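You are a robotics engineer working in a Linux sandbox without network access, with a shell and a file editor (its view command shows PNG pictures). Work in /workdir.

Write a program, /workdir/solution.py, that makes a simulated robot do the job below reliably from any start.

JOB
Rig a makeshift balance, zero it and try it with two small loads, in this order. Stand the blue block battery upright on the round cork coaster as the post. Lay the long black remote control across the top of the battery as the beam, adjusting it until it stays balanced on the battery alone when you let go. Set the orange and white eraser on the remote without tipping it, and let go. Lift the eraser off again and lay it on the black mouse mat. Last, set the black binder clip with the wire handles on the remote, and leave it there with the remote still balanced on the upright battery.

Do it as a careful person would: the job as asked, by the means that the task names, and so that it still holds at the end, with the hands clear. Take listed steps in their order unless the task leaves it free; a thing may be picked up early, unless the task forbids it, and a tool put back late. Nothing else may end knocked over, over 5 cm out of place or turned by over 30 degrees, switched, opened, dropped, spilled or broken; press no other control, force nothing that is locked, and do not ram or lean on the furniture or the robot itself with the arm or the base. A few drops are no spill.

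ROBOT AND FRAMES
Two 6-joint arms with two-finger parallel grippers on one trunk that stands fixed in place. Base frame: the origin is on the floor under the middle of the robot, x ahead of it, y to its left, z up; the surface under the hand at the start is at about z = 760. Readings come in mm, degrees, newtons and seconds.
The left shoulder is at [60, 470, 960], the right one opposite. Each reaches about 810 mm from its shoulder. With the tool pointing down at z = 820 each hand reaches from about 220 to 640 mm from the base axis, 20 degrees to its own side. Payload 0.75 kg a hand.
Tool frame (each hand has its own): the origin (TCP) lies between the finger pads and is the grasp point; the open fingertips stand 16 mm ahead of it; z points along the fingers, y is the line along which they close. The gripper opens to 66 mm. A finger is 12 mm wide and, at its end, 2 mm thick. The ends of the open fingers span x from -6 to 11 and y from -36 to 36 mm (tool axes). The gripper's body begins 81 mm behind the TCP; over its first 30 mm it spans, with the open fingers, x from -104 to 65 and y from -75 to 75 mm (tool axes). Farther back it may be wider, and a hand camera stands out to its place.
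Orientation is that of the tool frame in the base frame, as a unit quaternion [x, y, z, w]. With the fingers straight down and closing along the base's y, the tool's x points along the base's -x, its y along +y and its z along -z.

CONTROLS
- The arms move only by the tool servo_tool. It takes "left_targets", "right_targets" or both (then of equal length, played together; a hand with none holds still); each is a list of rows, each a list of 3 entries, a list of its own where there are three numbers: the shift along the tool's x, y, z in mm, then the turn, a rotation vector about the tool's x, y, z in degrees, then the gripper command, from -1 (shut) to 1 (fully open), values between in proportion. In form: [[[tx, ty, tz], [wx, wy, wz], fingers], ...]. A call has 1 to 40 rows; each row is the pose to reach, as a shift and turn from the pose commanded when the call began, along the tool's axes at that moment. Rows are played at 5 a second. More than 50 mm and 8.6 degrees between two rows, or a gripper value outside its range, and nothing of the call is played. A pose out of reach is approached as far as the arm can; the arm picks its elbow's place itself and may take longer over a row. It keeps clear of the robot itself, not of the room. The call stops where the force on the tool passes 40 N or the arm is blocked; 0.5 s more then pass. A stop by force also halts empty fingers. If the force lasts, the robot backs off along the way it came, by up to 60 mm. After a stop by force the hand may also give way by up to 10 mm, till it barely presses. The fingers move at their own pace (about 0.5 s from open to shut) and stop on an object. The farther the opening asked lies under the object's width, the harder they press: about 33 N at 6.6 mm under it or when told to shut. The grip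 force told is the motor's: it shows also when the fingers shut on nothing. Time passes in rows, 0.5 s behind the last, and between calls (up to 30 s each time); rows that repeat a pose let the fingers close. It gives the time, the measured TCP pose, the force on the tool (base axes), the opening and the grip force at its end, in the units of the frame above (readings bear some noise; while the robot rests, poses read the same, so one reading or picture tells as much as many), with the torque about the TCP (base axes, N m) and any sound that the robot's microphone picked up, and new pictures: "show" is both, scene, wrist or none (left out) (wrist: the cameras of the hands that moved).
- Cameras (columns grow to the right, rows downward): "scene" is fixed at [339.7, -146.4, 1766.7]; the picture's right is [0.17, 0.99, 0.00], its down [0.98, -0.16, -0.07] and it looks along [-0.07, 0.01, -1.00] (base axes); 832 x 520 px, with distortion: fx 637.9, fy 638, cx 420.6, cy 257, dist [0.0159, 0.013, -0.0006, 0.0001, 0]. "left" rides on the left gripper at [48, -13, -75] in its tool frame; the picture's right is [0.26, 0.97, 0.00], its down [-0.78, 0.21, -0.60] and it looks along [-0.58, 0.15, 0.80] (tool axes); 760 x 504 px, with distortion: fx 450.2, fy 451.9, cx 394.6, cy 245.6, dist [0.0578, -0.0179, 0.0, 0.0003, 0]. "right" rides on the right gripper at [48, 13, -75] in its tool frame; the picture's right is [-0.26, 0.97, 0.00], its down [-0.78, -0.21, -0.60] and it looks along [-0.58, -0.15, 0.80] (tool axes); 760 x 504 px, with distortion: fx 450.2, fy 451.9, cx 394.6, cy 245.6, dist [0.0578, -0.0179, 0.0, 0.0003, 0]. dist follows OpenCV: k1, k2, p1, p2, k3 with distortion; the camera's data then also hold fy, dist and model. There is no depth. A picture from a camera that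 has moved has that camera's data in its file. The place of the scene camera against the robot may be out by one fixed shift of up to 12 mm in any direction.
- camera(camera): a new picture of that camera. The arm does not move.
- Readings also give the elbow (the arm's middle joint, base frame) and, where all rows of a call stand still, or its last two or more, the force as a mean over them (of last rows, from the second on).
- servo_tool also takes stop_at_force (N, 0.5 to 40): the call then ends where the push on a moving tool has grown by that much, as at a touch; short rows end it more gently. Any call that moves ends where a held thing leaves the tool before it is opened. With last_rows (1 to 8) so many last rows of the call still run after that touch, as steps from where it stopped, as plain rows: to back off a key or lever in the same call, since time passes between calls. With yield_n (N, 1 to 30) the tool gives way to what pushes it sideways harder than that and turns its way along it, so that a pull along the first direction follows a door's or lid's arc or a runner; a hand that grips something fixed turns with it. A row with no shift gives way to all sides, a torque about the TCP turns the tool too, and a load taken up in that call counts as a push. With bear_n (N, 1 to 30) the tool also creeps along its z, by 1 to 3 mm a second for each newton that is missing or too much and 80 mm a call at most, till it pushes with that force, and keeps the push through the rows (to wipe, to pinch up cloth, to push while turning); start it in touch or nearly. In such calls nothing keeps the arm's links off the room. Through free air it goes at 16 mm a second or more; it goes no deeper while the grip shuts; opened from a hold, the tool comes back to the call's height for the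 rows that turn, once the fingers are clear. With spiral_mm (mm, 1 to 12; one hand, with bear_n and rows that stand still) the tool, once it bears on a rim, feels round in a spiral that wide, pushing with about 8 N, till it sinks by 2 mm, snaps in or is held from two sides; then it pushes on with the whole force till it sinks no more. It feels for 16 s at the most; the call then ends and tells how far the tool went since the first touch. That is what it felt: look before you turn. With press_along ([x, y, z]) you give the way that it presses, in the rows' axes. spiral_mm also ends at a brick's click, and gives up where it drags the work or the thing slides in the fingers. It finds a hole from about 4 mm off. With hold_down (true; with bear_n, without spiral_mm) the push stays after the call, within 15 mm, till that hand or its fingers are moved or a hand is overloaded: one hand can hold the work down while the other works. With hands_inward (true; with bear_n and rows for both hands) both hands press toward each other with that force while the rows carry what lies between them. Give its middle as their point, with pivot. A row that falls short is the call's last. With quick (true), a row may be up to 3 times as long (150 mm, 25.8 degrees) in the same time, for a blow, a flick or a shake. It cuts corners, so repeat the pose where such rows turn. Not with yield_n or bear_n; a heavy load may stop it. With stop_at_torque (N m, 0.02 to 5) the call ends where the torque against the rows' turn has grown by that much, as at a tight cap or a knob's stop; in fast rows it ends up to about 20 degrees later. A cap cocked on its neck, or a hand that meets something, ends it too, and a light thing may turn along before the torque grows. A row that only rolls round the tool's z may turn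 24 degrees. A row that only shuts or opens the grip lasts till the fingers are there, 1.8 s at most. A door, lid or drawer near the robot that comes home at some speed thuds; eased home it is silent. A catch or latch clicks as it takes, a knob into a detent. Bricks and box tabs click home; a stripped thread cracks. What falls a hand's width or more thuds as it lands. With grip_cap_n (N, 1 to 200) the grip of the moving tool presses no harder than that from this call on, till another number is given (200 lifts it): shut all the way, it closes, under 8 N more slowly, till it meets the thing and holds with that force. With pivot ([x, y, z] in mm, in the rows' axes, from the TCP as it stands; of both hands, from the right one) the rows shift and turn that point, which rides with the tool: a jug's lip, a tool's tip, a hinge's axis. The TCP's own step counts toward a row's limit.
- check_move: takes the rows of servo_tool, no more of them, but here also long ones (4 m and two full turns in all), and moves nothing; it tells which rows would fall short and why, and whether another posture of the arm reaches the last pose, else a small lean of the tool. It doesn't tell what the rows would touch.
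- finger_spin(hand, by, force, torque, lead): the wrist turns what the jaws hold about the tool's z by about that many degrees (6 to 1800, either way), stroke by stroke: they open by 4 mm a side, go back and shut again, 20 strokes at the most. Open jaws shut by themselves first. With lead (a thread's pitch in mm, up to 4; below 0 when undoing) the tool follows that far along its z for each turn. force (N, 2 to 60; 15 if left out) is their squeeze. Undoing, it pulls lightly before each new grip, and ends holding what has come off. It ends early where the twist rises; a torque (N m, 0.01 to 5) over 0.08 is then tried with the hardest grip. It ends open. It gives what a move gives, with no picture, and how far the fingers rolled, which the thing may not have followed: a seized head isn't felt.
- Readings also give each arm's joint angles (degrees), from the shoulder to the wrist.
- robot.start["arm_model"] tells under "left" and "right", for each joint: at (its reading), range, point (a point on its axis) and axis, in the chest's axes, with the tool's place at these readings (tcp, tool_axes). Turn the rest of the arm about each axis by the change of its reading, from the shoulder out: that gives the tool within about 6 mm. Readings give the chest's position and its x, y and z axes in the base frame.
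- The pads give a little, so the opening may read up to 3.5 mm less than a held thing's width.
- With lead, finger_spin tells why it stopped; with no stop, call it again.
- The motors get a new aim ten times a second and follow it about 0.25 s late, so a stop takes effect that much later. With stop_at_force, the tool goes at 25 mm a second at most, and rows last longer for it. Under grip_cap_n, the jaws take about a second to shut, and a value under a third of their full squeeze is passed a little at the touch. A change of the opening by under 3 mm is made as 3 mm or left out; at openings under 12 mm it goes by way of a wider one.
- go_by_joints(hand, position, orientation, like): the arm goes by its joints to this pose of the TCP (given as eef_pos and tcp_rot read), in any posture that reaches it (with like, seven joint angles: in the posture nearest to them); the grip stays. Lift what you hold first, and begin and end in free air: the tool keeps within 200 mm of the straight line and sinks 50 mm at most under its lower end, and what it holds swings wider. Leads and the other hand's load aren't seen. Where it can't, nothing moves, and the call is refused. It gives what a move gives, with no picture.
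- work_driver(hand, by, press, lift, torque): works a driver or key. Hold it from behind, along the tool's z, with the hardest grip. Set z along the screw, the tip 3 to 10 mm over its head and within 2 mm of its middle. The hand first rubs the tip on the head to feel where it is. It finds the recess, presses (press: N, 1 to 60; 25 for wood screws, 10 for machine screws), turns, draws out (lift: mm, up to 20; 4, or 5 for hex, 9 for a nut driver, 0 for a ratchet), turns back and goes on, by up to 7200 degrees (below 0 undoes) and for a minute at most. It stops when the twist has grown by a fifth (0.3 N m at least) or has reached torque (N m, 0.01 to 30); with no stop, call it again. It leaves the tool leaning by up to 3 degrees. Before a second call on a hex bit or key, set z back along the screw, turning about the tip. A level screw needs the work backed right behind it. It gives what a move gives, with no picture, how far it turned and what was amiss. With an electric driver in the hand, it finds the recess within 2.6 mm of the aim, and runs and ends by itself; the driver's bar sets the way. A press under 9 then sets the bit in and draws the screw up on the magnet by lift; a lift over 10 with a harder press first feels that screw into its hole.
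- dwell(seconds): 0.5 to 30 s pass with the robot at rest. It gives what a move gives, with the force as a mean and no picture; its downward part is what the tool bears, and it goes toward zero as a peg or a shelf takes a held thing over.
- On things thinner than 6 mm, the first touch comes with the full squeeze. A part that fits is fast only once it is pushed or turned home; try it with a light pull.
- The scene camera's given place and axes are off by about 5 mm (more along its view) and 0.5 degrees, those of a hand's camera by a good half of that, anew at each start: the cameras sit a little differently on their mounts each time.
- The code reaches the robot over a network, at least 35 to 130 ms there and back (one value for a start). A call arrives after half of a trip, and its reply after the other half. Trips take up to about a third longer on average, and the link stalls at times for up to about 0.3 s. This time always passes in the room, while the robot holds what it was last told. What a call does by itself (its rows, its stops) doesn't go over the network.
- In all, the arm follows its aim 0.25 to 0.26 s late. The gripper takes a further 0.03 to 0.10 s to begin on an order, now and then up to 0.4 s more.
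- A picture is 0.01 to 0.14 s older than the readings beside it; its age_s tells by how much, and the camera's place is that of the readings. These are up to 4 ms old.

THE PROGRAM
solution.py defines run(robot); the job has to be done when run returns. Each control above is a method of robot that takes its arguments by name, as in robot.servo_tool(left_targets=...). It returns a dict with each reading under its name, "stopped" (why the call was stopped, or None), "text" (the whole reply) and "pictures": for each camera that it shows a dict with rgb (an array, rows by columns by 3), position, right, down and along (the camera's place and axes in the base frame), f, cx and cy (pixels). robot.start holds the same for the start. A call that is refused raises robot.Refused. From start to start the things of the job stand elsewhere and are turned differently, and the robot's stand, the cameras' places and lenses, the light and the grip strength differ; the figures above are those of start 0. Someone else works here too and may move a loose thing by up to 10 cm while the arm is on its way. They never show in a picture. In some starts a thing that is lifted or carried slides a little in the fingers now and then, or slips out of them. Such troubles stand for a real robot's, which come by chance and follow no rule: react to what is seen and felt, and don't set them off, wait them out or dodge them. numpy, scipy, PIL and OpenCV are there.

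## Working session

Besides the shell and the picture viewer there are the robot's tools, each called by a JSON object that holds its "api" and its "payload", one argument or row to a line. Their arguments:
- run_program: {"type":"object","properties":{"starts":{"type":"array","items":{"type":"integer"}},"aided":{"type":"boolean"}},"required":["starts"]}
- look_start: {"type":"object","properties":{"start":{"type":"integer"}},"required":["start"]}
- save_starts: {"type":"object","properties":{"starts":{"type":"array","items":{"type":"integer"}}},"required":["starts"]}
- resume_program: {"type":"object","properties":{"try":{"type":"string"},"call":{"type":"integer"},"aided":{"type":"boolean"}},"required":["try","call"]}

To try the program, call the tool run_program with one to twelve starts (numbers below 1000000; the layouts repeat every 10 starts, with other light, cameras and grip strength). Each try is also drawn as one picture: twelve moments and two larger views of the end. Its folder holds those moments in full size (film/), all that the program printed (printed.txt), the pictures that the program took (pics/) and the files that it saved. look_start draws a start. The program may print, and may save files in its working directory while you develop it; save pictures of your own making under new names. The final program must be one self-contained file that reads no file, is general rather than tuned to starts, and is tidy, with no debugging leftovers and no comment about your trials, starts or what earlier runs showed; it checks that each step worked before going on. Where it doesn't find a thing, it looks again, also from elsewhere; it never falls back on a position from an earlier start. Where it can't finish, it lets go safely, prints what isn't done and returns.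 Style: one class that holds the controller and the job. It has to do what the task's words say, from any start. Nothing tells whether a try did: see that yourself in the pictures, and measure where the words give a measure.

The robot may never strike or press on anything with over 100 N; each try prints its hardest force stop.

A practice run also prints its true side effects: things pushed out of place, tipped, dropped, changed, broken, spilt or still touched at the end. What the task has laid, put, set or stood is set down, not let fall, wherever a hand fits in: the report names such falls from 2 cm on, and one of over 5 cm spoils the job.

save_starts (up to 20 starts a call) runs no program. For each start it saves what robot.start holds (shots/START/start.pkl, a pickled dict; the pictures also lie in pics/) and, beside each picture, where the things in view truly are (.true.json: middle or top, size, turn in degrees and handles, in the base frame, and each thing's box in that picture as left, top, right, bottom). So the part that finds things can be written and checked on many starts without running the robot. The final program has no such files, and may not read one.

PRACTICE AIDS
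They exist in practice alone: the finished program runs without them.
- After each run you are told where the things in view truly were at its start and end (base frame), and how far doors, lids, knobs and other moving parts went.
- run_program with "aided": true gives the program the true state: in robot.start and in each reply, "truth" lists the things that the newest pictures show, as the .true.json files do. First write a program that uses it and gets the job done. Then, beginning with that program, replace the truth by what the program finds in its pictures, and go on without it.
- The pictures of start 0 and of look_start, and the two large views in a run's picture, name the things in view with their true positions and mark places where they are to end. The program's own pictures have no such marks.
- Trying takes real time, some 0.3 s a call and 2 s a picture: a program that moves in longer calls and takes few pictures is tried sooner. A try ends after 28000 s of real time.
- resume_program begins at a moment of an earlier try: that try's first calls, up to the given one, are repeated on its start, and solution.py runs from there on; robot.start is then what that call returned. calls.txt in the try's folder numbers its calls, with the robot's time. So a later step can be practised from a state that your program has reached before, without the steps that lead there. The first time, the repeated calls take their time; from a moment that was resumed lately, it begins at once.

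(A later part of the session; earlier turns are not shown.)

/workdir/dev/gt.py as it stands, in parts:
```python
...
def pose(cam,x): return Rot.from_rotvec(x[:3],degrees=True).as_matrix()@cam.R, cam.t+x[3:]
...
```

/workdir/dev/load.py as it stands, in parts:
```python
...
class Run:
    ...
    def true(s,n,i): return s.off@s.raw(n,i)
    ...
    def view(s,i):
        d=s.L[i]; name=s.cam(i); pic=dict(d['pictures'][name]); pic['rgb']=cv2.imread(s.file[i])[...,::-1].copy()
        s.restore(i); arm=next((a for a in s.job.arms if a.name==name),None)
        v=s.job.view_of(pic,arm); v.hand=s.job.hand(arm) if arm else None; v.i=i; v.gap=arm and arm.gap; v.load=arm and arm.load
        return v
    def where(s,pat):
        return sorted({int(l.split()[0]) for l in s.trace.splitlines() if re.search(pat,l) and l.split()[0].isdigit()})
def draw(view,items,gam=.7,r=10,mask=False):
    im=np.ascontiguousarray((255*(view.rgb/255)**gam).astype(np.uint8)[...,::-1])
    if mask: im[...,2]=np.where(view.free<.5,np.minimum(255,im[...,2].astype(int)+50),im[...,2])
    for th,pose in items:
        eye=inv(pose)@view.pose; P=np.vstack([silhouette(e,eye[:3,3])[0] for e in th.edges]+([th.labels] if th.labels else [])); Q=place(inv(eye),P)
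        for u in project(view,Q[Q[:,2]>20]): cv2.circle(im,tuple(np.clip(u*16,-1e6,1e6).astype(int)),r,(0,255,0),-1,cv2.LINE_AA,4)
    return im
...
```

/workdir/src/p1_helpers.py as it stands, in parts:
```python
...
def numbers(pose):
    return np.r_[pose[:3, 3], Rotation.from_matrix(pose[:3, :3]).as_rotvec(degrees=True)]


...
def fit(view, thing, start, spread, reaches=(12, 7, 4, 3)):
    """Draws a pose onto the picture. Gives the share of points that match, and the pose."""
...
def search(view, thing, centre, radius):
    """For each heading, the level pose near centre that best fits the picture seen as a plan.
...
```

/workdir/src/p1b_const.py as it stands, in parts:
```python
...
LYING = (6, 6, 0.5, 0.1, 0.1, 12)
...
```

View /tmp/a.png

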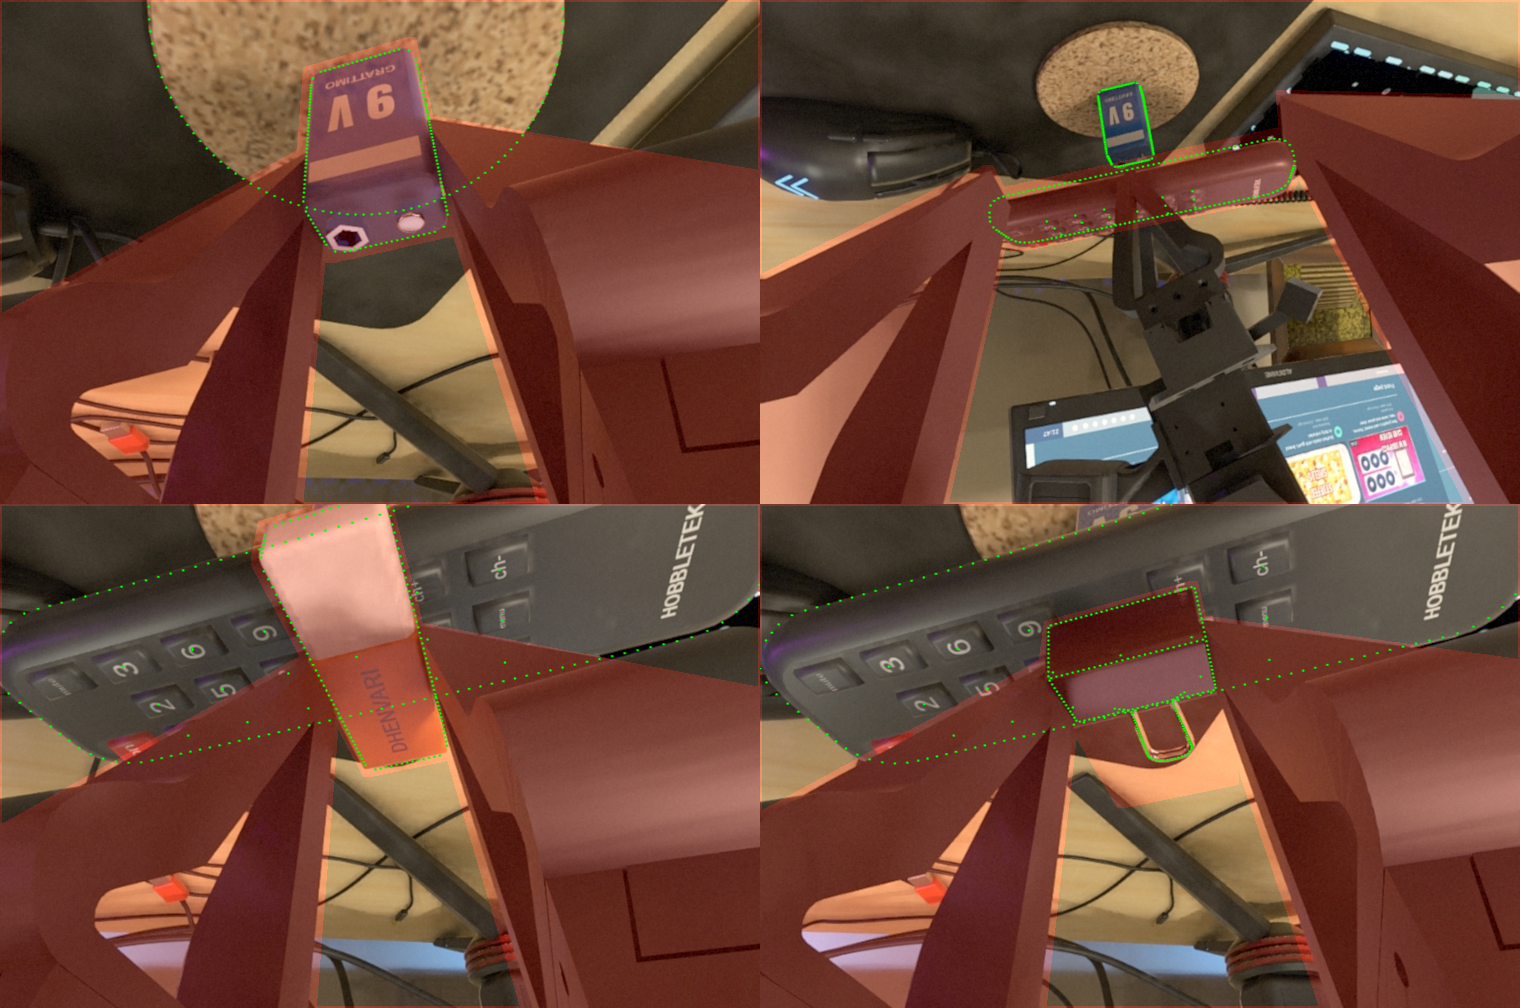

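{"api": "run_program", "payload": {
  "starts": [5,7,8,9],
  "aided": true
}}

```text
start 5: the program ran to its end; ended at 518 s after 271 calls; force stops 0; side effects: none; picture: runs/014_start5/film.png
truly, at the start (base frame, mm): block battery middle [460.0, -130.0, 787.0], turned -90.0 degrees; coaster middle [480.0, -10.0, 766.0], turned -90.0 degrees; remote control middle [336.0, 164.0, 769.0], turned -179.0 degrees; eraser middle [380.0, 0.0, 769.0], turned -90.0 degrees; mouse mat middle [471.0, -93.0, 761.0], turned -91.0 degrees; binder clip middle [380.0, -110.0, 771.0], turned 0.0 degrees; number pad dot key middle [410.0, 116.0, 785.0], slid to -0.0 (shut 0.0, open 4.0); number pad zero key middle [410.0, 145.0, 785.0], slid to -0.0 (shut 0.0, open 4.0); number pad two key middle [429.0, 135.0, 786.0], slid to -0.0 (shut 0.0, open 4.0); number pad three key middle [429.0, 116.0, 786.0], slid to -0.0 (shut 0.0, open 4.0); number pad enter key middle [420.0, 97.0, 786.0], slid to -0.0 (shut 0.0, open 4.0); number pad one key middle [429.0, 154.0, 786.0], slid to -0.0 (shut 0.0, open 4.0); number pad five key middle [448.0, 135.0, 787.0], slid to -0.0 (shut 0.0, open 4.0); number pad six key middle [448.0, 116.0, 787.0], slid to -0.0 (shut 0.0, open 4.0); number pad four key middle [448.0, 155.0, 787.0], slid to -0.0 (shut 0.0, open 4.0); right key middle [409.0, 178.0, 785.0], slid to -0.0 (shut 0.0, open 4.0)
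truly, at the end (base frame, mm): block battery middle [481.0, -7.0, 793.0], turned -48.0 degrees; coaster middle [480.0, -10.0, 766.0], turned -90.0 degrees; remote control middle [483.0, -8.0, 826.0], turned -137.0 degrees; eraser middle [470.0, -136.0, 769.0], turned -141.0 degrees; mouse mat middle [472.0, -92.0, 761.0], turned -91.0 degrees; binder clip middle [493.0, 1.0, 841.0], turned -47.0 degrees; second alt key middle [408.0, 314.0, 785.0], slid to -0.0 (shut 0.0, open 4.0); fn key middle [408.0, 290.0, 785.0], slid to -0.0 (shut 0.0, open 4.0); menu key middle [409.0, 266.0, 785.0], slid to -0.0 (shut 0.0, open 4.0); second ctrl key middle [409.0, 242.0, 785.0], slid to -0.0 (shut 0.0, open 4.0); dot key middle [427.0, 311.0, 786.0], slid to -0.0 (shut 0.0, open 4.0); slash key middle [427.0, 292.0, 786.0], slid to -0.0 (shut 0.0, open 4.0); comma key middle [427.0, 331.0, 786.0], slid to -0.0 (shut 0.0, open 4.0); space key middle [408.0, 385.0, 785.0], slid to -0.0 (shut 0.0, open 4.0); m key middle [427.0, 350.0, 786.0], slid to -0.0 (shut 0.0, open 4.0); second shift key middle [428.0, 257.0, 786.0], slid to -0.0 (shut 0.0, open 4.0)
truly, parts that move: number pad dot key slides from 0 (shut) to 4 (open) mm: -0 at the start, -0 to -0 on the way, -0 at the end; number pad zero key slides from 0 (shut) to 4 (open) mm: -0 at the start, -0 to -0 on the way, -0 at the end; number pad two key slides from 0 (shut) to 4 (open) mm: -0 at the start, -0 to -0 on the way, -0 at the end; number pad three key slides from 0 (shut) to 4 (open) mm: -0 at the start, -0 to -0 on the way, -0 at the end; number pad enter key slides from 0 (shut) to 4 (open) mm: -0 at the start, -0 to -0 on the way, -0 at the end; number pad one key slides from 0 (shut) to 4 (open) mm: -0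 at the start, -0 to -0 on the way, -0 at the end; number pad five key slides from 0 (shut) to 4 (open) mm: -0 at the start, -0 to -0 on the way, -0 at the end; number pad six key slides from 0 (shut) to 4 (open) mm: -0 at the start, -0 to -0 on the way, -0 at the end
The job is done.
calls 272 pictures 59 real 776 s events 5

start 7: the program ran to its end; ended at 527 s after 283 calls; force stops 0; side effects: none; picture: runs/014_start7/film.png
truly, at the start (base frame, mm): block battery middle [460.0, -130.0, 787.0], turned -90.0 degrees; coaster middle [480.0, -10.0, 766.0], turned -90.0 degrees; remote control middle [330.0, 177.0, 769.0], turned 5.0 degrees; eraser middle [380.0, 0.0, 769.0], turned -90.0 degrees; mouse mat middle [471.0, -93.0, 761.0], turned -91.0 degrees; binder clip middle [380.0, -110.0, 771.0], turned 0.0 degrees; number pad dot key middle [410.0, 116.0, 785.0], slid to -0.0 (shut 0.0, open 4.0); number pad zero key middle [410.0, 145.0, 785.0], slid to -0.0 (shut 0.0, open 4.0); number pad enter key middle [420.0, 97.0, 786.0], slid to -0.0 (shut 0.0, open 4.0); number pad three key middle [429.0, 116.0, 786.0], slid to -0.0 (shut 0.0, open 4.0); number pad two key middle [429.0, 135.0, 786.0], slid to -0.0 (shut 0.0, open 4.0); right key middle [409.0, 178.0, 785.0], slid to -0.0 (shut 0.0, open 4.0); number pad one key middle [429.0, 154.0, 786.0], slid to -0.0 (shut 0.0, open 4.0); down key middle [409.0, 197.0, 785.0], slid to -0.0 (shut 0.0, open 4.0); number pad six key middle [448.0, 116.0, 787.0], slid to -0.0 (shut 0.0, open 4.0); number pad five key middle [448.0, 135.0, 787.0], slid to -0.0 (shut 0.0, open 4.0)
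truly, at the end (base frame, mm): block battery middle [481.0, -10.0, 793.0], turned -48.0 degrees; coaster middle [481.0, -11.0, 766.0], turned -90.0 degrees; remote control middle [483.0, -11.0, 826.0], turned 42.0 degrees; eraser middle [470.0, -136.0, 769.0], turned -140.0 degrees; mouse mat middle [472.0, -93.0, 761.0], turned -91.0 degrees; binder clip middle [494.0, -1.0, 841.0], turned -48.0 degrees; second alt key middle [408.0, 314.0, 785.0], slid to -0.0 (shut 0.0, open 4.0); fn key middle [408.0, 290.0, 785.0], slid to -0.0 (shut 0.0, open 4.0); menu key middle [409.0, 266.0, 785.0], slid to -0.0 (shut 0.0, open 4.0); second ctrl key middle [409.0, 242.0, 785.0], slid to -0.0 (shut 0.0, open 4.0); dot key middle [427.0, 311.0, 786.0], slid to -0.0 (shut 0.0, open 4.0); space key middle [408.0, 385.0, 785.0], slid to -0.0 (shut 0.0, open 4.0); comma key middle [427.0, 331.0, 786.0], slid to -0.0 (shut 0.0, open 4.0); slash key middle [427.0, 292.0, 786.0], slid to -0.0 (shut 0.0, open 4.0); m key middle [427.0, 350.0, 786.0], slid to -0.0 (shut 0.0, open 4.0); second shift key middle [428.0, 257.0, 786.0], slid to -0.0 (shut 0.0, open 4.0)
truly, parts that move: number pad dot key slides from 0 (shut) to 4 (open) mm: -0 at the start, -0 to -0 on the way, -0 at the end; number pad zero key slides from 0 (shut) to 4 (open) mm: -0 at the start, -0 to -0 on the way, -0 at the end; number pad enter key slides from 0 (shut) to 4 (open) mm: -0 at the start, -0 to -0 on the way, -0 at the end; number pad three key slides from 0 (shut) to 4 (open) mm: -0 at the start, -0 to -0 on the way, -0 at the end; number pad two key slides from 0 (shut) to 4 (open) mm: -0 at the start, -0 to -0 on the way, -0 at the end; right key slides from 0 (shut) to 4 (open) mm: -0 at the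 start, -0 to -0 on the way, -0 at the end; number pad one key slides from 0 (shut) to 4 (open) mm: -0 at the start, -0 to -0 on the way, -0 at the end; down key slides from 0 (shut) to 4 (open) mm: -0 at the start, -0 to -0 on the way, -0 at the end
The job is done.
calls 284 pictures 59 real 785 s events 3

start 8: the program ran to its end; ended at 908 s after 318 calls; force stops 0; side effects: none; picture: runs/014_start8/film.png
truly, at the start (base frame, mm): block battery middle [460.0, -130.0, 787.0], turned -90.0 degrees; coaster middle [480.0, -10.0, 766.0], turned -90.0 degrees; remote control middle [329.0, 173.0, 769.0], turned -169.0 degrees; eraser middle [380.0, 0.0, 769.0], turned -90.0 degrees; mouse mat middle [472.0, -93.0, 761.0], turned -91.0 degrees; binder clip middle [380.0, -110.0, 771.0], turned 0.0 degrees; forward thumb button middle [538.0, -141.0, 784.0], slid to -0.0 (shut 0.0, open 1.0); back thumb button middle [539.0, -157.0, 784.0], slid to -0.0 (shut 0.0, open 1.0); computer glass door middle [599.0, -281.0, 996.0], turned to 0.0 degrees (shut 0.0, open 48.0); left mouse button middle [552.0, -119.0, 789.0], slid to -0.0 (shut 0.0, open 1.0); scroll wheel middle [567.0, -118.0, 786.0], turned to -0.0 degrees (shut 0.0, open 360.0); number pad dot key middle [410.0, 116.0, 785.0], slid to -0.0 (shut 0.0, open 4.0); number pad enter key middle [420.0, 97.0, 786.0], slid to -0.0 (shut 0.0, open 4.0); computer mouse middle [570.0, -150.0, 783.0], turned 0.0 degrees; number pad zero key middle [410.0, 145.0, 785.0], slid to -0.0 (shut 0.0, open 4.0); number pad three key middle [429.0, 116.0, 786.0], slid to -0.0 (shut 0.0, open 4.0)
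truly, at the end (base frame, mm): block battery middle [480.0, -9.0, 793.0], turned -49.0 degrees; coaster middle [480.0, -10.0, 766.0], turned -90.0 degrees; remote control middle [329.0, 173.0, 769.0], turned -169.0 degrees; eraser middle [380.0, 0.0, 769.0], turned -90.0 degrees; mouse mat middle [472.0, -93.0, 761.0], turned -91.0 degrees; binder clip middle [380.0, -110.0, 771.0], turned 0.0 degrees; fn key middle [408.0, 290.0, 785.0], slid to -0.0 (shut 0.0, open 4.0); menu key middle [409.0, 266.0, 785.0], slid to -0.0 (shut 0.0, open 4.0); second ctrl key middle [409.0, 242.0, 785.0], slid to -0.0 (shut 0.0, open 4.0); second shift key middle [428.0, 257.0, 786.0], slid to -0.0 (shut 0.0, open 4.0); left key middle [409.0, 216.0, 785.0], slid to -0.0 (shut 0.0, open 4.0); down key middle [409.0, 197.0, 785.0], slid to -0.0 (shut 0.0, open 4.0); enter key middle [447.0, 252.0, 787.0], slid to -0.0 (shut 0.0, open 4.0); right key middle [409.0, 178.0, 785.0], slid to -0.0 (shut 0.0, open 4.0); up key middle [428.0, 197.0, 786.0], slid to -0.0 (shut 0.0, open 4.0); backslash key middle [466.0, 245.0, 788.0], slid to -0.0 (shut 0.0, open 4.0)
truly, parts that move: forward thumb button slides from 0 (shut) to 1 (open) mm: -0 at the start, -0 to -0 on the way, -0 at the end; back thumb button slides from 0 (shut) to 1 (open) mm: -0 at the start, -0 to -0 on the way, -0 at the end; computer glass door turns from 0 (shut) to 48 (open) degrees: 0 at the start, 0 to 0 on the way, 0 at the end; left mouse button slides from 0 (shut) to 1 (open) mm: -0 at the start, -0 to -0 on the way, -0 at the end; scroll wheel turns from 0 (shut) to 360 (open) degrees: -0 at the start, -0 to -0 on the way, -0 at the end; number pad dot key slides from 0 (shut) to 4 (open) mm: -0 at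 the start, -0 to -0 on the way, -0 at the end; number pad enter key slides from 0 (shut) to 4 (open) mm: -0 at the start, -0 to -0 on the way, -0 at the end; number pad zero key slides from 0 (shut) to 4 (open) mm: -0 at the start, -0 to -0 on the way, -0 at the end
Setback: the left hand does not see the battery
Setback: the left hand does not see the battery
Setback: the left hand does not see the battery
Setback: the left hand does not see the battery
Setback: the left hand does not see the battery
Setback: the left hand does not see the battery
Setback: the left hand does not see the battery
Setback: the left hand does not see the battery
Setback: the left hand does not see the battery
Setback: the left hand does not see the battery
Setback: the left hand does not see the battery
Setback: the left hand does not see the battery
Setback: the left hand does not see the battery
Setback: the left hand does not see the battery
Setback: the left hand does not see the battery
Setback: the left hand does not see the battery
Setback: the left hand does not see the battery
Setback: the left hand does not see the battery
Setback: the left hand does not see the battery
Setback: the left hand does not see the battery
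Not done: balance the remote on the battery; set the eraser on the remote; lay the eraser on the mouse mat; set the binder clip on the remote.
calls 319 pictures 63 real 1083 s events 0

start 9: the program ran to its end; ended at 516 s after 283 calls; force stops 0; side effects: none; picture: runs/014_start9/film.png
truly, at the start (base frame, mm): block battery middle [460.0, -180.0, 787.0], turned -90.0 degrees; coaster middle [480.0, -60.0, 766.0], turned -90.0 degrees; remote control middle [330.0, 121.0, 769.0], turned -10.0 degrees; eraser middle [380.0, -50.0, 769.0], turned -90.0 degrees; mouse mat middle [471.0, -143.0, 761.0], turned -91.0 degrees; binder clip middle [380.0, -160.0, 771.0], turned 0.0 degrees; computer glass door middle [599.0, -331.0, 996.0], turned to 0.0 degrees (shut 0.0, open 48.0); number pad dot key middle [410.0, 66.0, 785.0], slid to -0.0 (shut 0.0, open 4.0); number pad zero key middle [410.0, 95.0, 785.0], slid to -0.0 (shut 0.0, open 4.0); number pad enter key middle [420.0, 47.0, 786.0], slid to -0.0 (shut 0.0, open 4.0); number pad three key middle [429.0, 66.0, 786.0], slid to -0.0 (shut 0.0, open 4.0); right key middle [409.0, 128.0, 785.0], slid to -0.0 (shut 0.0, open 4.0); number pad two key middle [429.0, 85.0, 786.0], slid to -0.0 (shut 0.0, open 4.0); number pad one key middle [429.0, 104.0, 786.0], slid to -0.0 (shut 0.0, open 4.0); down key middle [409.0, 147.0, 785.0], slid to -0.0 (shut 0.0, open 4.0); number pad six key middle [448.0, 66.0, 787.0], slid to -0.0 (shut 0.0, open 4.0)
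truly, at the end (base frame, mm): block battery middle [482.0, -59.0, 793.0], turned -52.0 degrees; coaster middle [481.0, -60.0, 766.0], turned -90.0 degrees; remote control middle [483.0, -59.0, 826.0], turned 41.0 degrees; eraser middle [469.0, -187.0, 769.0], turned -145.0 degrees; mouse mat middle [472.0, -142.0, 761.0], turned -91.0 degrees; binder clip middle [492.0, -51.0, 841.0], turned -49.0 degrees; space key middle [408.0, 335.0, 785.0], slid to -0.0 (shut 0.0, open 4.0); second alt key middle [408.0, 264.0, 785.0], slid to -0.0 (shut 0.0, open 4.0); n key middle [427.0, 319.0, 786.0], slid to -0.0 (shut 0.0, open 4.0); m key middle [427.0, 300.0, 786.0], slid to -0.0 (shut 0.0, open 4.0); fn key middle [408.0, 240.0, 785.0], slid to -0.0 (shut 0.0, open 4.0); b key middle [427.0, 338.0, 786.0], slid to -0.0 (shut 0.0, open 4.0); comma key middle [427.0, 281.0, 786.0], slid to -0.0 (shut 0.0, open 4.0); v key middle [426.0, 357.0, 786.0], slid to -0.0 (shut 0.0, open 4.0); dot key middle [427.0, 261.0, 786.0], slid to -0.0 (shut 0.0, open 4.0); alt key middle [407.0, 407.0, 785.0], slid to -0.0 (shut 0.0, open 4.0)
truly, parts that move: computer glass door turns from 0 (shut) to 48 (open) degrees: 0 at the start, 0 to 0 on the way, 0 at the end; number pad dot key slides from 0 (shut) to 4 (open) mm: -0 at the start, -0 to -0 on the way, -0 at the end; number pad zero key slides from 0 (shut) to 4 (open) mm: -0 at the start, -0 to -0 on the way, -0 at the end; number pad enter key slides from 0 (shut) to 4 (open) mm: -0 at the start, -0 to -0 on the way, -0 at the end; number pad three key slides from 0 (shut) to 4 (open) mm: -0 at the start, -0 to -0 on the way, -0 at the end; right key slides from 0 (shut) to 4 (open) mm: -0 at the start, -0 to -0 on the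 way, -0 at the end; number pad two key slides from 0 (shut) to 4 (open) mm: -0 at the start, -0 to -0 on the way, -0 at the end; number pad one key slides from 0 (shut) to 4 (open) mm: -0 at the start, -0 to -0 on the way, -0 at the end
The job is done.
calls 284 pictures 59 real 760 s events 6
```

```bash
cd /workdir; cut -c1-200 runs/014_start9/trace.txt; grep -H EVENT runs/014_start[57]/trace.txt | cut -c1-200; head -24 runs/014_start8/trace.txt | cut -c1-200
```

```text
  0     0 clear hands
  4    12 PROGRESS 0
 48   106 left [-0.5 -0.6  0.7  2.4 -2.4 -2.6  0.1 -1.5  0.5 -0.1  0.0  0.0 -1.0 -1.3 -5.0 -0.1  0.1  0.1] [ 2.6  1.7 -4.5 -0.2 -0.1  0.1]
 48   106 right [ 0.2  0.1 -0.5 -2.6  0.2  0.1 -0.1  1.5 -5.1  0.3  0.2  0.0  0.6 -1.7 -2.4 -0.4  0.0  0.0] [ 1.1 -1.5 -0.0 -0.1  0.1  0.0]
 48   106 views 13 [(0.81, 0.89), (0.74, 0.89), (0.7, 0.92), (0.69, 0.97), (0.73, 0.93), (0.78, 0.83), (0.92, 0.78), (0.82, 0.68), (0.85, 0.84), (0.89, 0.85), (0.94, 0.86), (0.85, 0.74), (0.91, 0.79)]
 48   106 frame off [ 4.4 -3.8 -0.0] -0.31
 48   106 PROGRESS 1
 50   110   measure right coaster 0.89 at [485.0 -63.7 762.8] 2 tilt 0.1 | true-est [-0.6 -0.1  0.2] yaw -2 tilt 0
 53   115   measure right battery 1.00 at [ 463.2 -184.0  763.3] 0 tilt 0.2 | true-est [ 0.6  0.3 -0.3] yaw -0 tilt 0
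 53   115 plan battery lean 15 heading 0>39 strain 0 0
 57   123   measure right battery 1.00 at [ 463.0 -184.0  762.2] -0 tilt 0.3 | true-est [ 0.8  0.3  0.8] yaw 0 tilt 0
 65   137   measure right battery 0.83 at [ 462.7 -183.8  762.4] -2 tilt 0.4 | true-est [ 1.1  0.1  0.6] yaw 1 tilt 0
 68   142   load battery gap 25.90 loose 0.83 at [ 462.7 -183.7  778.8] -1 tilt 0.4 | true-est [ 1.1  0.0  1.2] yaw -1 tilt 0
 68   142      tight 0.82
EVENT 70 151s SLID battery [ 3.0  3.0 -1.0] tilt 0>1 yaw -90.0>-52.0 at [482.0, -60.0, 811.0]
 71   151   load battery gap 25.90 loose 0.88 at [486.3 -65.1 787.0] 38 tilt 0.2 | true-est [ 0.8  1.0  0.0] yaw -1 tilt 1
 71   151      tight 0.86
 71   151   measure right coaster 0.97 at [484.3 -65.2 763.0] 3 tilt 0.1 | true-est [ 0.2  1.4  0.0] yaw -3 tilt 0
 87   167 touch 13 steps [ 1.0  0.3  4.6] > [-0.3  0.3  0.0]
 88   167   load battery gap 25.90 loose 0.83 at [484.4 -63.8 768.8] 39 tilt 0.4 | true-est [ 2.0  0.9  0.2] yaw -1 tilt 1
 88   167      tight 0.82
 88   167   measure right coaster 0.93 at [484.1 -65.2 762.8] 1 tilt 0.1 | true-est [ 0.3  1.4  0.2] yaw -1 tilt 0
 94   180   measure right battery 0.91 at [485.8 -62.9 769.0] 37 tilt 0.1 | true-est [ 0.4  1.1  0.0] yaw 0 tilt 0
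 94   180 PROGRESS 2
 96   187 plan remote control lean 36 heading -93>-53 strain 0 1
 99   197   measure left battery 0.71 at [487.8 -63.4 767.4] 41 tilt 0.2 | true-est [-0.8  2.8  1.6] yaw -3 tilt 0
102   206   measure left remote control 0.95 at [ 334.9  117.5  759.9] 80 tilt 0.2 | true-est [ 0.6 -0.3  0.6] yaw -1 tilt 0
102   206 plan remote control lean 39 heading -100>-49 strain 0 0
105   216   measure left remote control 0.86 at [ 334.7  116.1  760.4] 80 tilt 0.2 | true-est [ 2.0 -0.4  0.1] yaw -1 tilt 0
111   225   measure left remote control 0.76 at [ 335.0  115.6  761.1] 80 tilt 0.2 | true-est [ 2.4  0.0 -0.6] yaw -0 tilt 0
114   231   load remote control gap 45.50 loose 0.71 at [ 332.0  117.1  774.6] 80 tilt 0.9 | true-est [ 2.1 -1.1 -0.1] yaw -0 tilt 1
114   231      tight 0.72
EVENT 117 248s SLID remote control [-4.0  5.0 -0.0] tilt 0>0 yaw -10.0>41.0 at [484.0, -55.0, 840.0]
119   249   load remote control gap 45.50 loose 0.69 at [490.1 -60.7 831.9] 131 tilt 0.5 | true-est [ 1.9 -0.7 -0.4] yaw -1 tilt 0
119   249      tight 0.69
120   249   measure right battery 0.86 at [488.7 -62.1 766.6] 33 tilt 0.2 | true-est [-2.6  2.0  2.4] yaw 5 tilt 0
141   269 touch 18 steps [ 0.2  0.2  3.3] > [ 1.7 -0.1  1.9]
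142   269   load remote control gap 45.50 loose 0.72 at [488.7 -64.8 817.7] 131 tilt 0.1 | true-est [ 2.4 -0.3 -0.2] yaw -0 tilt 0
142   269      tight 0.70
143   269   measure right battery 1.00 at [488.5 -64.0 766.9] 32 tilt 0.2 | true-est [-1.1  2.1  2.1] yaw 5 tilt 0
149   289   measure right remote control 0.68 at [489.5 -63.5 816.2] 131 tilt 0.1 | true-est [ 1.8  1.1  1.3] yaw -0 tilt 0
149   289 PROGRESS 3
151   294   measure right eraser 0.95 at [384.5 -53.3 763.8] 90 tilt 0.0 | true-est [ 0.1  0.1 -0.8] yaw 0 tilt 0
151   294 plan eraser lean 15 heading 90>41 strain 0 0
154   301   measure right eraser 0.76 at [385.6 -55.9 764.7] 89 tilt 0.1 | true-est [ 2.6  1.2 -1.7] yaw 0 tilt 0
159   309   measure right eraser 0.51 at [385.5 -54.6 764.3] 90 tilt 0.1 | true-est [ 1.4  1.1 -1.3] yaw 0 tilt 0
162   314   load eraser gap 21.60 loose 0.96 at [386.6 -54.4 775.2] 89 tilt 0.5 | true-est [ 0.1  2.2 -0.2] yaw 1 tilt 0
162   314      tight 0.79
EVENT 162 314s refit eraser [ 2.4 -0.5 -2.0 -0.1 -0.9 -0.1]
165   327   load eraser gap 21.60 loose 0.95 at [489.3 -62.5 852.0] 41 tilt 0.1 | true-est [ 1.1  1.2  0.0] yaw 0 tilt 1
165   327      tight 0.95
165   327   measure right remote control 0.73 at [487.9 -64.7 817.7] 131 tilt 0.1 | true-est [ 1.7 -0.9 -0.2] yaw -1 tilt 0
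EVENT 166 329s SLID eraser [-4.0  1.0 -1.0] tilt 0>1 yaw -90.0>-138.0 at [485.0, -58.0, 847.0]
184   348 touch 12 steps [ 0.7  0.4  4.7] > [-0.7  0.4  0.4]
185   348   load eraser gap 21.60 loose 0.95 at [488.6 -63.7 834.0] 41 tilt 0.7 | true-est [ 1.1  1.6  0.1] yaw 0 tilt 1
185   348      tight 0.95
185   348   measure right remote control 0.65 at [488.2 -64.6 817.9] 131 tilt 0.1 | true-est [ 1.8 -0.5 -0.4] yaw -0 tilt 0
190   358   measure right remote control 0.69 at [488.7 -63.0 816.3] 131 tilt 0.1 | true-est [ 1.0  0.8  1.2] yaw -0 tilt 0
192   362   measure right eraser 0.99 at [487.8 -63.0 834.8] 42 tilt 0.6 | true-est [ 1.3  0.5 -0.8] yaw -0 tilt 0
192   362 PROGRESS 4
194   364   measure right eraser 0.99 at [488.1 -63.0 835.4] 42 tilt 0.6 | true-est [ 1.0  0.7 -1.4] yaw 0 tilt 0
194   364 plan eraser lean 15 heading 42>34 strain 0 0
197   370   measure right eraser 0.73 at [486.2 -64.9 836.1] 41 tilt 0.6 | true-est [ 3.7  0.9 -2.0] yaw 1 tilt 0
202   378   measure right eraser 0.70 at [488.2 -64.0 834.3] 41 tilt 0.6 | true-est [ 1.6  1.5 -0.3] yaw 1 tilt 0
205   383   load eraser gap 21.60 loose 0.93 at [488.5 -62.5 848.6] 40 tilt 0.1 | true-est [ 1.0  1.4  0.4] yaw 0 tilt 0
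205   383      tight 0.74
EVENT 205 383s refit eraser [ 2.8 -0.5 -2.1 -0.1 -0.8 -0.7]
208   393   load eraser gap 21.60 loose 0.96 at [ 473.6 -190.9  783.4] 34 tilt 0.3 | true-est [ 0.8  0.8  1.6] yaw 0 tilt 0
208   393      tight 0.96
226   411 touch 15 steps [ 0.5 -0.7  4.1] > [-1.0  0.0 -1.8]
227   411   load eraser gap 21.60 loose 0.97 at [ 473.3 -191.8  761.2] 34 tilt 0.7 | true-est [ 0.1  1.2  1.8] yaw 1 tilt 0
227   411      tight 0.97
232   423   measure right remote control 0.65 at [489.1 -63.1 816.3] 131 tilt 0.2 | true-est [ 1.4  1.1  1.2] yaw -0 tilt 0
234   428   measure right eraser 0.98 at [ 472.9 -191.1  762.4] 34 tilt 0.1 | true-est [ 0.1  0.4  0.6] yaw 0 tilt 0
234   428 PROGRESS 5
237   433   measure right binder clip 0.82 at [ 384.7 -177.6  762.9] 90 tilt 0.1 | true-est [-0.7  0.9 -0.4] yaw -0 tilt 0
237   433 plan binder clip lean 18 heading 90>41 strain 0 0
241   443   measure right binder clip 0.87 at [ 385.2 -178.0  763.1] 90 tilt 0.1 | true-est [-0.3  1.4 -0.6] yaw -0 tilt 0
246   451   measure right binder clip 0.78 at [ 385.4 -178.0  763.4] 90 tilt 0.1 | true-est [-0.3  1.6 -0.9] yaw -0 tilt 0
249   456   load binder clip gap 31.40 loose 0.86 at [ 385.3 -177.9  778.8] 90 tilt 0.2 | true-est [ 0.7  1.5  0.7] yaw -1 tilt 0
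249   456      tight 0.77
EVENT 251 469s SLID binder clip [-3.0  2.0 -2.0] tilt 0>6 yaw 0.0>-49.0 at [495.0, -52.0, 855.0]
252   469   load binder clip gap 31.40 loose 0.72 at [487.4 -67.5 848.2] 41 tilt 6.1 | true-est [ 2.0  0.9 -2.5] yaw -0 tilt 6
252   469      tight 0.59
252   469   measure right remote control 0.72 at [488.2 -65.0 817.7] 132 tilt 0.2 | true-est [ 2.2 -0.8 -0.2] yaw -1 tilt 0
270   486 touch 16 steps [ 0.4  0.5  4.4] > [ 0.8  0.4  1.7]
271   486   load binder clip gap 31.40 loose 0.72 at [485.7 -65.6 834.2] 41 tilt 6.1 | true-est [ 1.7  1.2 -1.6] yaw -0 tilt 5
271   486      tight 0.64
271   486   measure right remote control 0.68 at [488.4 -64.5 818.0] 131 tilt 0.2 | true-est [ 1.9 -0.3 -0.5] yaw -1 tilt 2
276   497   measure right remote control 0.71 at [488.6 -62.8 816.4] 131 tilt 0.2 | true-est [ 0.8  0.9  1.1] yaw -0 tilt 0
278   503   measure right eraser 0.98 at [ 472.9 -191.0  762.5] 34 tilt 0.1 | true-est [ 0.0  0.3  0.5] yaw 0 tilt 0
280   507   measure right binder clip 0.68 at [486.1 -65.0 833.7] 41 tilt 6.1 | true-est [-0.4  0.9 -1.3] yaw -0 tilt 4
280   507 PROGRESS 6
280   507 clear hands
runs/014_start5/trace.txt:EVENT 63 142s SLID battery [-0.0  5.0 -1.0] tilt 0>1 yaw -90.0>-49.0 at [481.0, -10.0, 809.0]
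runs/014_start5/trace.txt:EVENT 149 306s refit eraser [ 3.8 -0.6 -2.8 -0.2 -1.3 -0.7]
runs/014_start5/trace.txt:EVENT 151 318s SLID eraser [-2.0 -3.0 -1.0] tilt 0>0 yaw -90.0>-136.0 at [485.0, -6.0, 859.0]
runs/014_start5/trace.txt:EVENT 191 377s refit eraser [ 3.6 -0.4 -1.5 -0.0 -0.4 -0.1]
runs/014_start5/trace.txt:EVENT 234 462s SLID binder clip [-2.0 -4.0 -3.0] tilt 0>6 yaw 0.0>-47.0 at [495.0, -2.0, 860.0]
runs/014_start7/trace.txt:EVENT 110 237s SLID remote control [-2.0  4.0 -0.0] tilt 0>0 yaw 5.0>42.0 at [482.0, -9.0, 839.0]
runs/014_start7/trace.txt:EVENT 207 395s refit eraser [ 3.1 -0.6 -1.9 -0.1 -0.2 -0.8]
runs/014_start7/trace.txt:EVENT 250 478s SLID binder clip [-2.0  2.0 -2.0] tilt 0>6 yaw 0.0>-48.0 at [494.0, -3.0, 855.0]
  0     0 clear hands
  4    12 PROGRESS 0
 44    99 left [ 0.1  0.0  0.5 -1.7  0.9  1.4  0.1 -2.4 -0.8 -0.0 -0.2 -0.0 -3.1  4.0  0.7 -0.6 -0.1 -0.0] [-6.0  2.3 -1.6  0.3  0.5  0.1]
 44    99 right [ 1.0  0.1  0.4 -2.3 -1.2  0.5 -0.1  2.4  0.1  0.2  0.1  0.0  0.8 -0.2 -7.3 -0.3 -0.1 -0.0] [ 2.6 -2.3 -6.3 -0.1  0.0 -0.0]
 44    99 views 14 [(0.68, 0.86), (0.71, 0.92), (0.65, 0.88), (0.72, 0.91), (0.66, 0.9), (0.68, 0.92), (0.65, 0.85), (0.83, 0.8), (0.81, 0.71), (0.82, 0.8), (0.9, 0.88), (0.9, 0.85), (0.83, 0.79), (0.
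 44    99 frame off [-1.5  3.5 -0.0] 0.32
 44    99 PROGRESS 1
 46   104   measure right coaster 0.84 at [478.6  -7.2 762.5] -1 tilt 0.2 | true-est [-0.1  0.7  0.5] yaw 2 tilt 0
 49   108   measure right battery 0.98 at [ 457.9 -127.9  764.0] -179 tilt 0.1 | true-est [-1.3 -1.3 -1.0] yaw -0 tilt 0
 49   108 plan battery lean 21 heading 1>41 strain 0 0
 53   118   measure right battery 0.99 at [ 457.3 -127.1  762.9] -180 tilt 0.2 | true-est [-1.8 -0.4  0.1] yaw 0 tilt 0
 59   128   measure right battery 0.89 at [ 456.8 -127.0  762.6] 179 tilt 0.3 | true-est [-2.4 -0.4  0.4] yaw 1 tilt 0
 62   134   load battery gap 25.90 loose 0.84 at [ 457.5 -128.9  779.1] -180 tilt 0.0 | true-est [-1.7 -1.2  0.9] yaw 0 tilt 1
 62   134      tight 0.81
 65   142   load battery gap 25.90 loose 0.78 at [478.9  -7.6 785.8] -139 tilt 0.5 | true-est [-1.1 -0.4  0.2] yaw 0 tilt 1
 65   142      tight 0.81
 65   142   measure right coaster 1.00 at [477.3  -7.5 763.0] -2 tilt 0.2 | true-est [ 1.2  1.0 -0.0] yaw 2 tilt 0
 77   155 touch 10 steps [ 0.8  1.1  3.5] > [ 0.1  0.8  0.8]
 78   155   load battery gap 25.90 loose 0.80 at [478.1  -6.6 769.4] -139 tilt 0.3 | true-est [-1.1 -0.5 -0.4] yaw 0 tilt 1
 78   155      tight 0.81
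 78   155   measure right coaster 0.97 at [477.7  -7.8 763.2] 1 tilt 0.2 | true-est [ 0.9  1.2 -0.2] yaw -1 tilt 0
 84   168   measure right battery 0.94 at [478.9  -6.2 769.1] 41 tilt 0.1 | true-est [ 0.1  0.8 -0.1] yaw 1 tilt 0
 84   168 PROGRESS 2
 85   174 plan remote control lean 24 heading -86>-49 strain 0 0
```

```bash
cd /workdir; sed -n 25,40p runs/014_start8/trace.txt | cut -c1-200; grep -h "measure left battery" runs/014_start[57]/trace.txt; cat > dev/t1.py <<'E'
exec(open('/workdir/dev/load.py').read())
ims=[]
for r in ('014_start8','014_start9','014_start5','014_start7'):
    R=Run(r); j=R.job; i=R.where('measure left battery')[0]
    v=R.view(i); b=j.battery; H=search(v,b,b.pose[:3,3],15)[:8]
    print(r,[( round(s,2),numbers(inv(b.pose)@p)[[0,1,5]].round().tolist()) for s,p in H])
    for sp,re_ in ((LYING,(12,7,4,3)),((4,4,.7,.2,.2,5),(20,12,4,3)),((4,4,1.5,.2,.2,3),(24,16,10,6,4,3))):
        s,p=fit(v,b,b.pose,sp,re_); print('   ',round(s,2),numbers(inv(R.true(b,i))@p) if 0 else numbers(inv(b.pose)@p))
    ims.append(draw(v,[(b,b.pose)],mask=True))
cv2.imwrite('/tmp/a.png',np.vstack([np.hstack(ims[:2]),np.hstack(ims[2:])]))
E
python3 dev/t1.py
```

```text
 88   183   measure left battery 0.54 None
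 88   183 clear hands
 95   203   measure right battery 0.91 at [478.5  -5.9 769.4] 40 tilt 0.2 | true-est [ 0.2  0.3 -0.4] yaw 1 tilt 0
 95   203 PROGRESS 2
 97   211 plan remote control lean 24 heading -86>-50 strain 0 0
100   220   measure left battery 0.54 None
100   220 clear hands
107   241   measure right battery 0.95 at [479.3  -5.9 769.2] 41 tilt 0.1 | true-est [-0.4  0.8 -0.2] yaw 1 tilt 0
107   241 PROGRESS 2
109   248 plan remote control lean 24 heading -86>-49 strain 0 0
112   258   measure left battery 0.58 None
112   258 clear hands
119   278   measure right battery 0.94 at [478.9  -5.7 769.1] 41 tilt 0.2 | true-est [-0.2  0.4 -0.1] yaw 1 tilt 0
119   278 PROGRESS 2
121   286 plan remote control lean 24 heading -86>-49 strain 0 0
124   295   measure left battery 0.61 None
 91   189   measure left battery 0.83 at [488.2  -6.4 766.6] 43 tilt 0.4 | true-est [-0.6  2.2  2.4] yaw -1 tilt 0
 91   186   measure left battery 0.87 at [486.1 -10.9 766.8] 42 tilt 0.3 | true-est [-1.3  2.9  2.2] yaw -0 tilt 0
014_start8 [(0.73, [1.0, -9.0, -2.0]), (0.7, [2.0, -10.0, -10.0]), (0.69, [2.0, -10.0, 6.0]), (0.65, [4.0, -10.0, 13.0]), (0.65, [3.0, -10.0, -17.0]), (0.64, [4.0, -10.0, 21.0]), (0.62, [4.0, -10.0, 29.0]), (0.61, [5.0, -10.0, 37.0])]
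    0.52 [ 0.60  0.66 -0.71  0.00 -0.13  3.11]
    0.55 [ 1.08 -0.27 -1.57 -0.01 -0.55  2.62]
    0.7 [ 1.75 -2.83 -4.01 -0.03 -0.72  0.97]
014_start9 [(0.73, [1.0, -11.0, 1.0]), (0.72, [3.0, -15.0, -7.0]), (0.7, [5.0, -16.0, 24.0]), (0.68, [5.0, -15.0, 17.0]), (0.68, [3.0, -15.0, -14.0]), (0.68, [6.0, -16.0, 32.0]), (0.66, [1.0, -3.0, 9.0]), (0.64, [6.0, -17.0, 40.0])]
    0.66 [ 0.80  0.89 -0.69  0.00 -0.09  5.27]
    0.64 [ 1.05 -0.12 -1.43  0.00 -0.24  4.57]
    0.78 [ 2.04 -5.72 -4.37 -0.01 -0.27  1.22]
014_start5 [(0.82, [2.0, -4.0, -2.0]), (0.8, [2.0, -3.0, 6.0]), (0.76, [3.0, -6.0, -10.0]), (0.75, [3.0, -4.0, 14.0]), (0.73, [4.0, -6.0, 21.0]), (0.68, [5.0, -8.0, 29.0]), (0.68, [3.0, -7.0, -17.0]), (0.65, [7.0, -3.0, 91.0])]
    0.77 [ 1.83  0.52 -1.36 -0.02 -0.22  3.83]
    0.84 [ 2.11 -0.30 -2.09 -0.09 -0.60  2.91]
    0.85 [ 2.25 -1.54 -3.31 -0.09 -0.43  1.88]
014_start7 [(0.81, [1.0, -5.0, -1.0]), (0.78, [1.0, -6.0, 6.0]), (0.76, [1.0, -5.0, -9.0]), (0.72, [3.0, -8.0, 14.0]), (0.7, [4.0, -10.0, 22.0]), (0.69, [2.0, -10.0, -17.0]), (0.67, [4.0, -10.0, 29.0]), (0.64, [5.0, -5.0, 91.0])]
    0.8 [ 0.87 -0.26 -1.15 -0.01 -0.18  3.04]
    0.86 [ 1.25 -1.38 -2.07 -0.07 -0.57  2.20]
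    0.86 [ 1.40 -2.70 -3.30 -0.07 -0.36  1.36]
```

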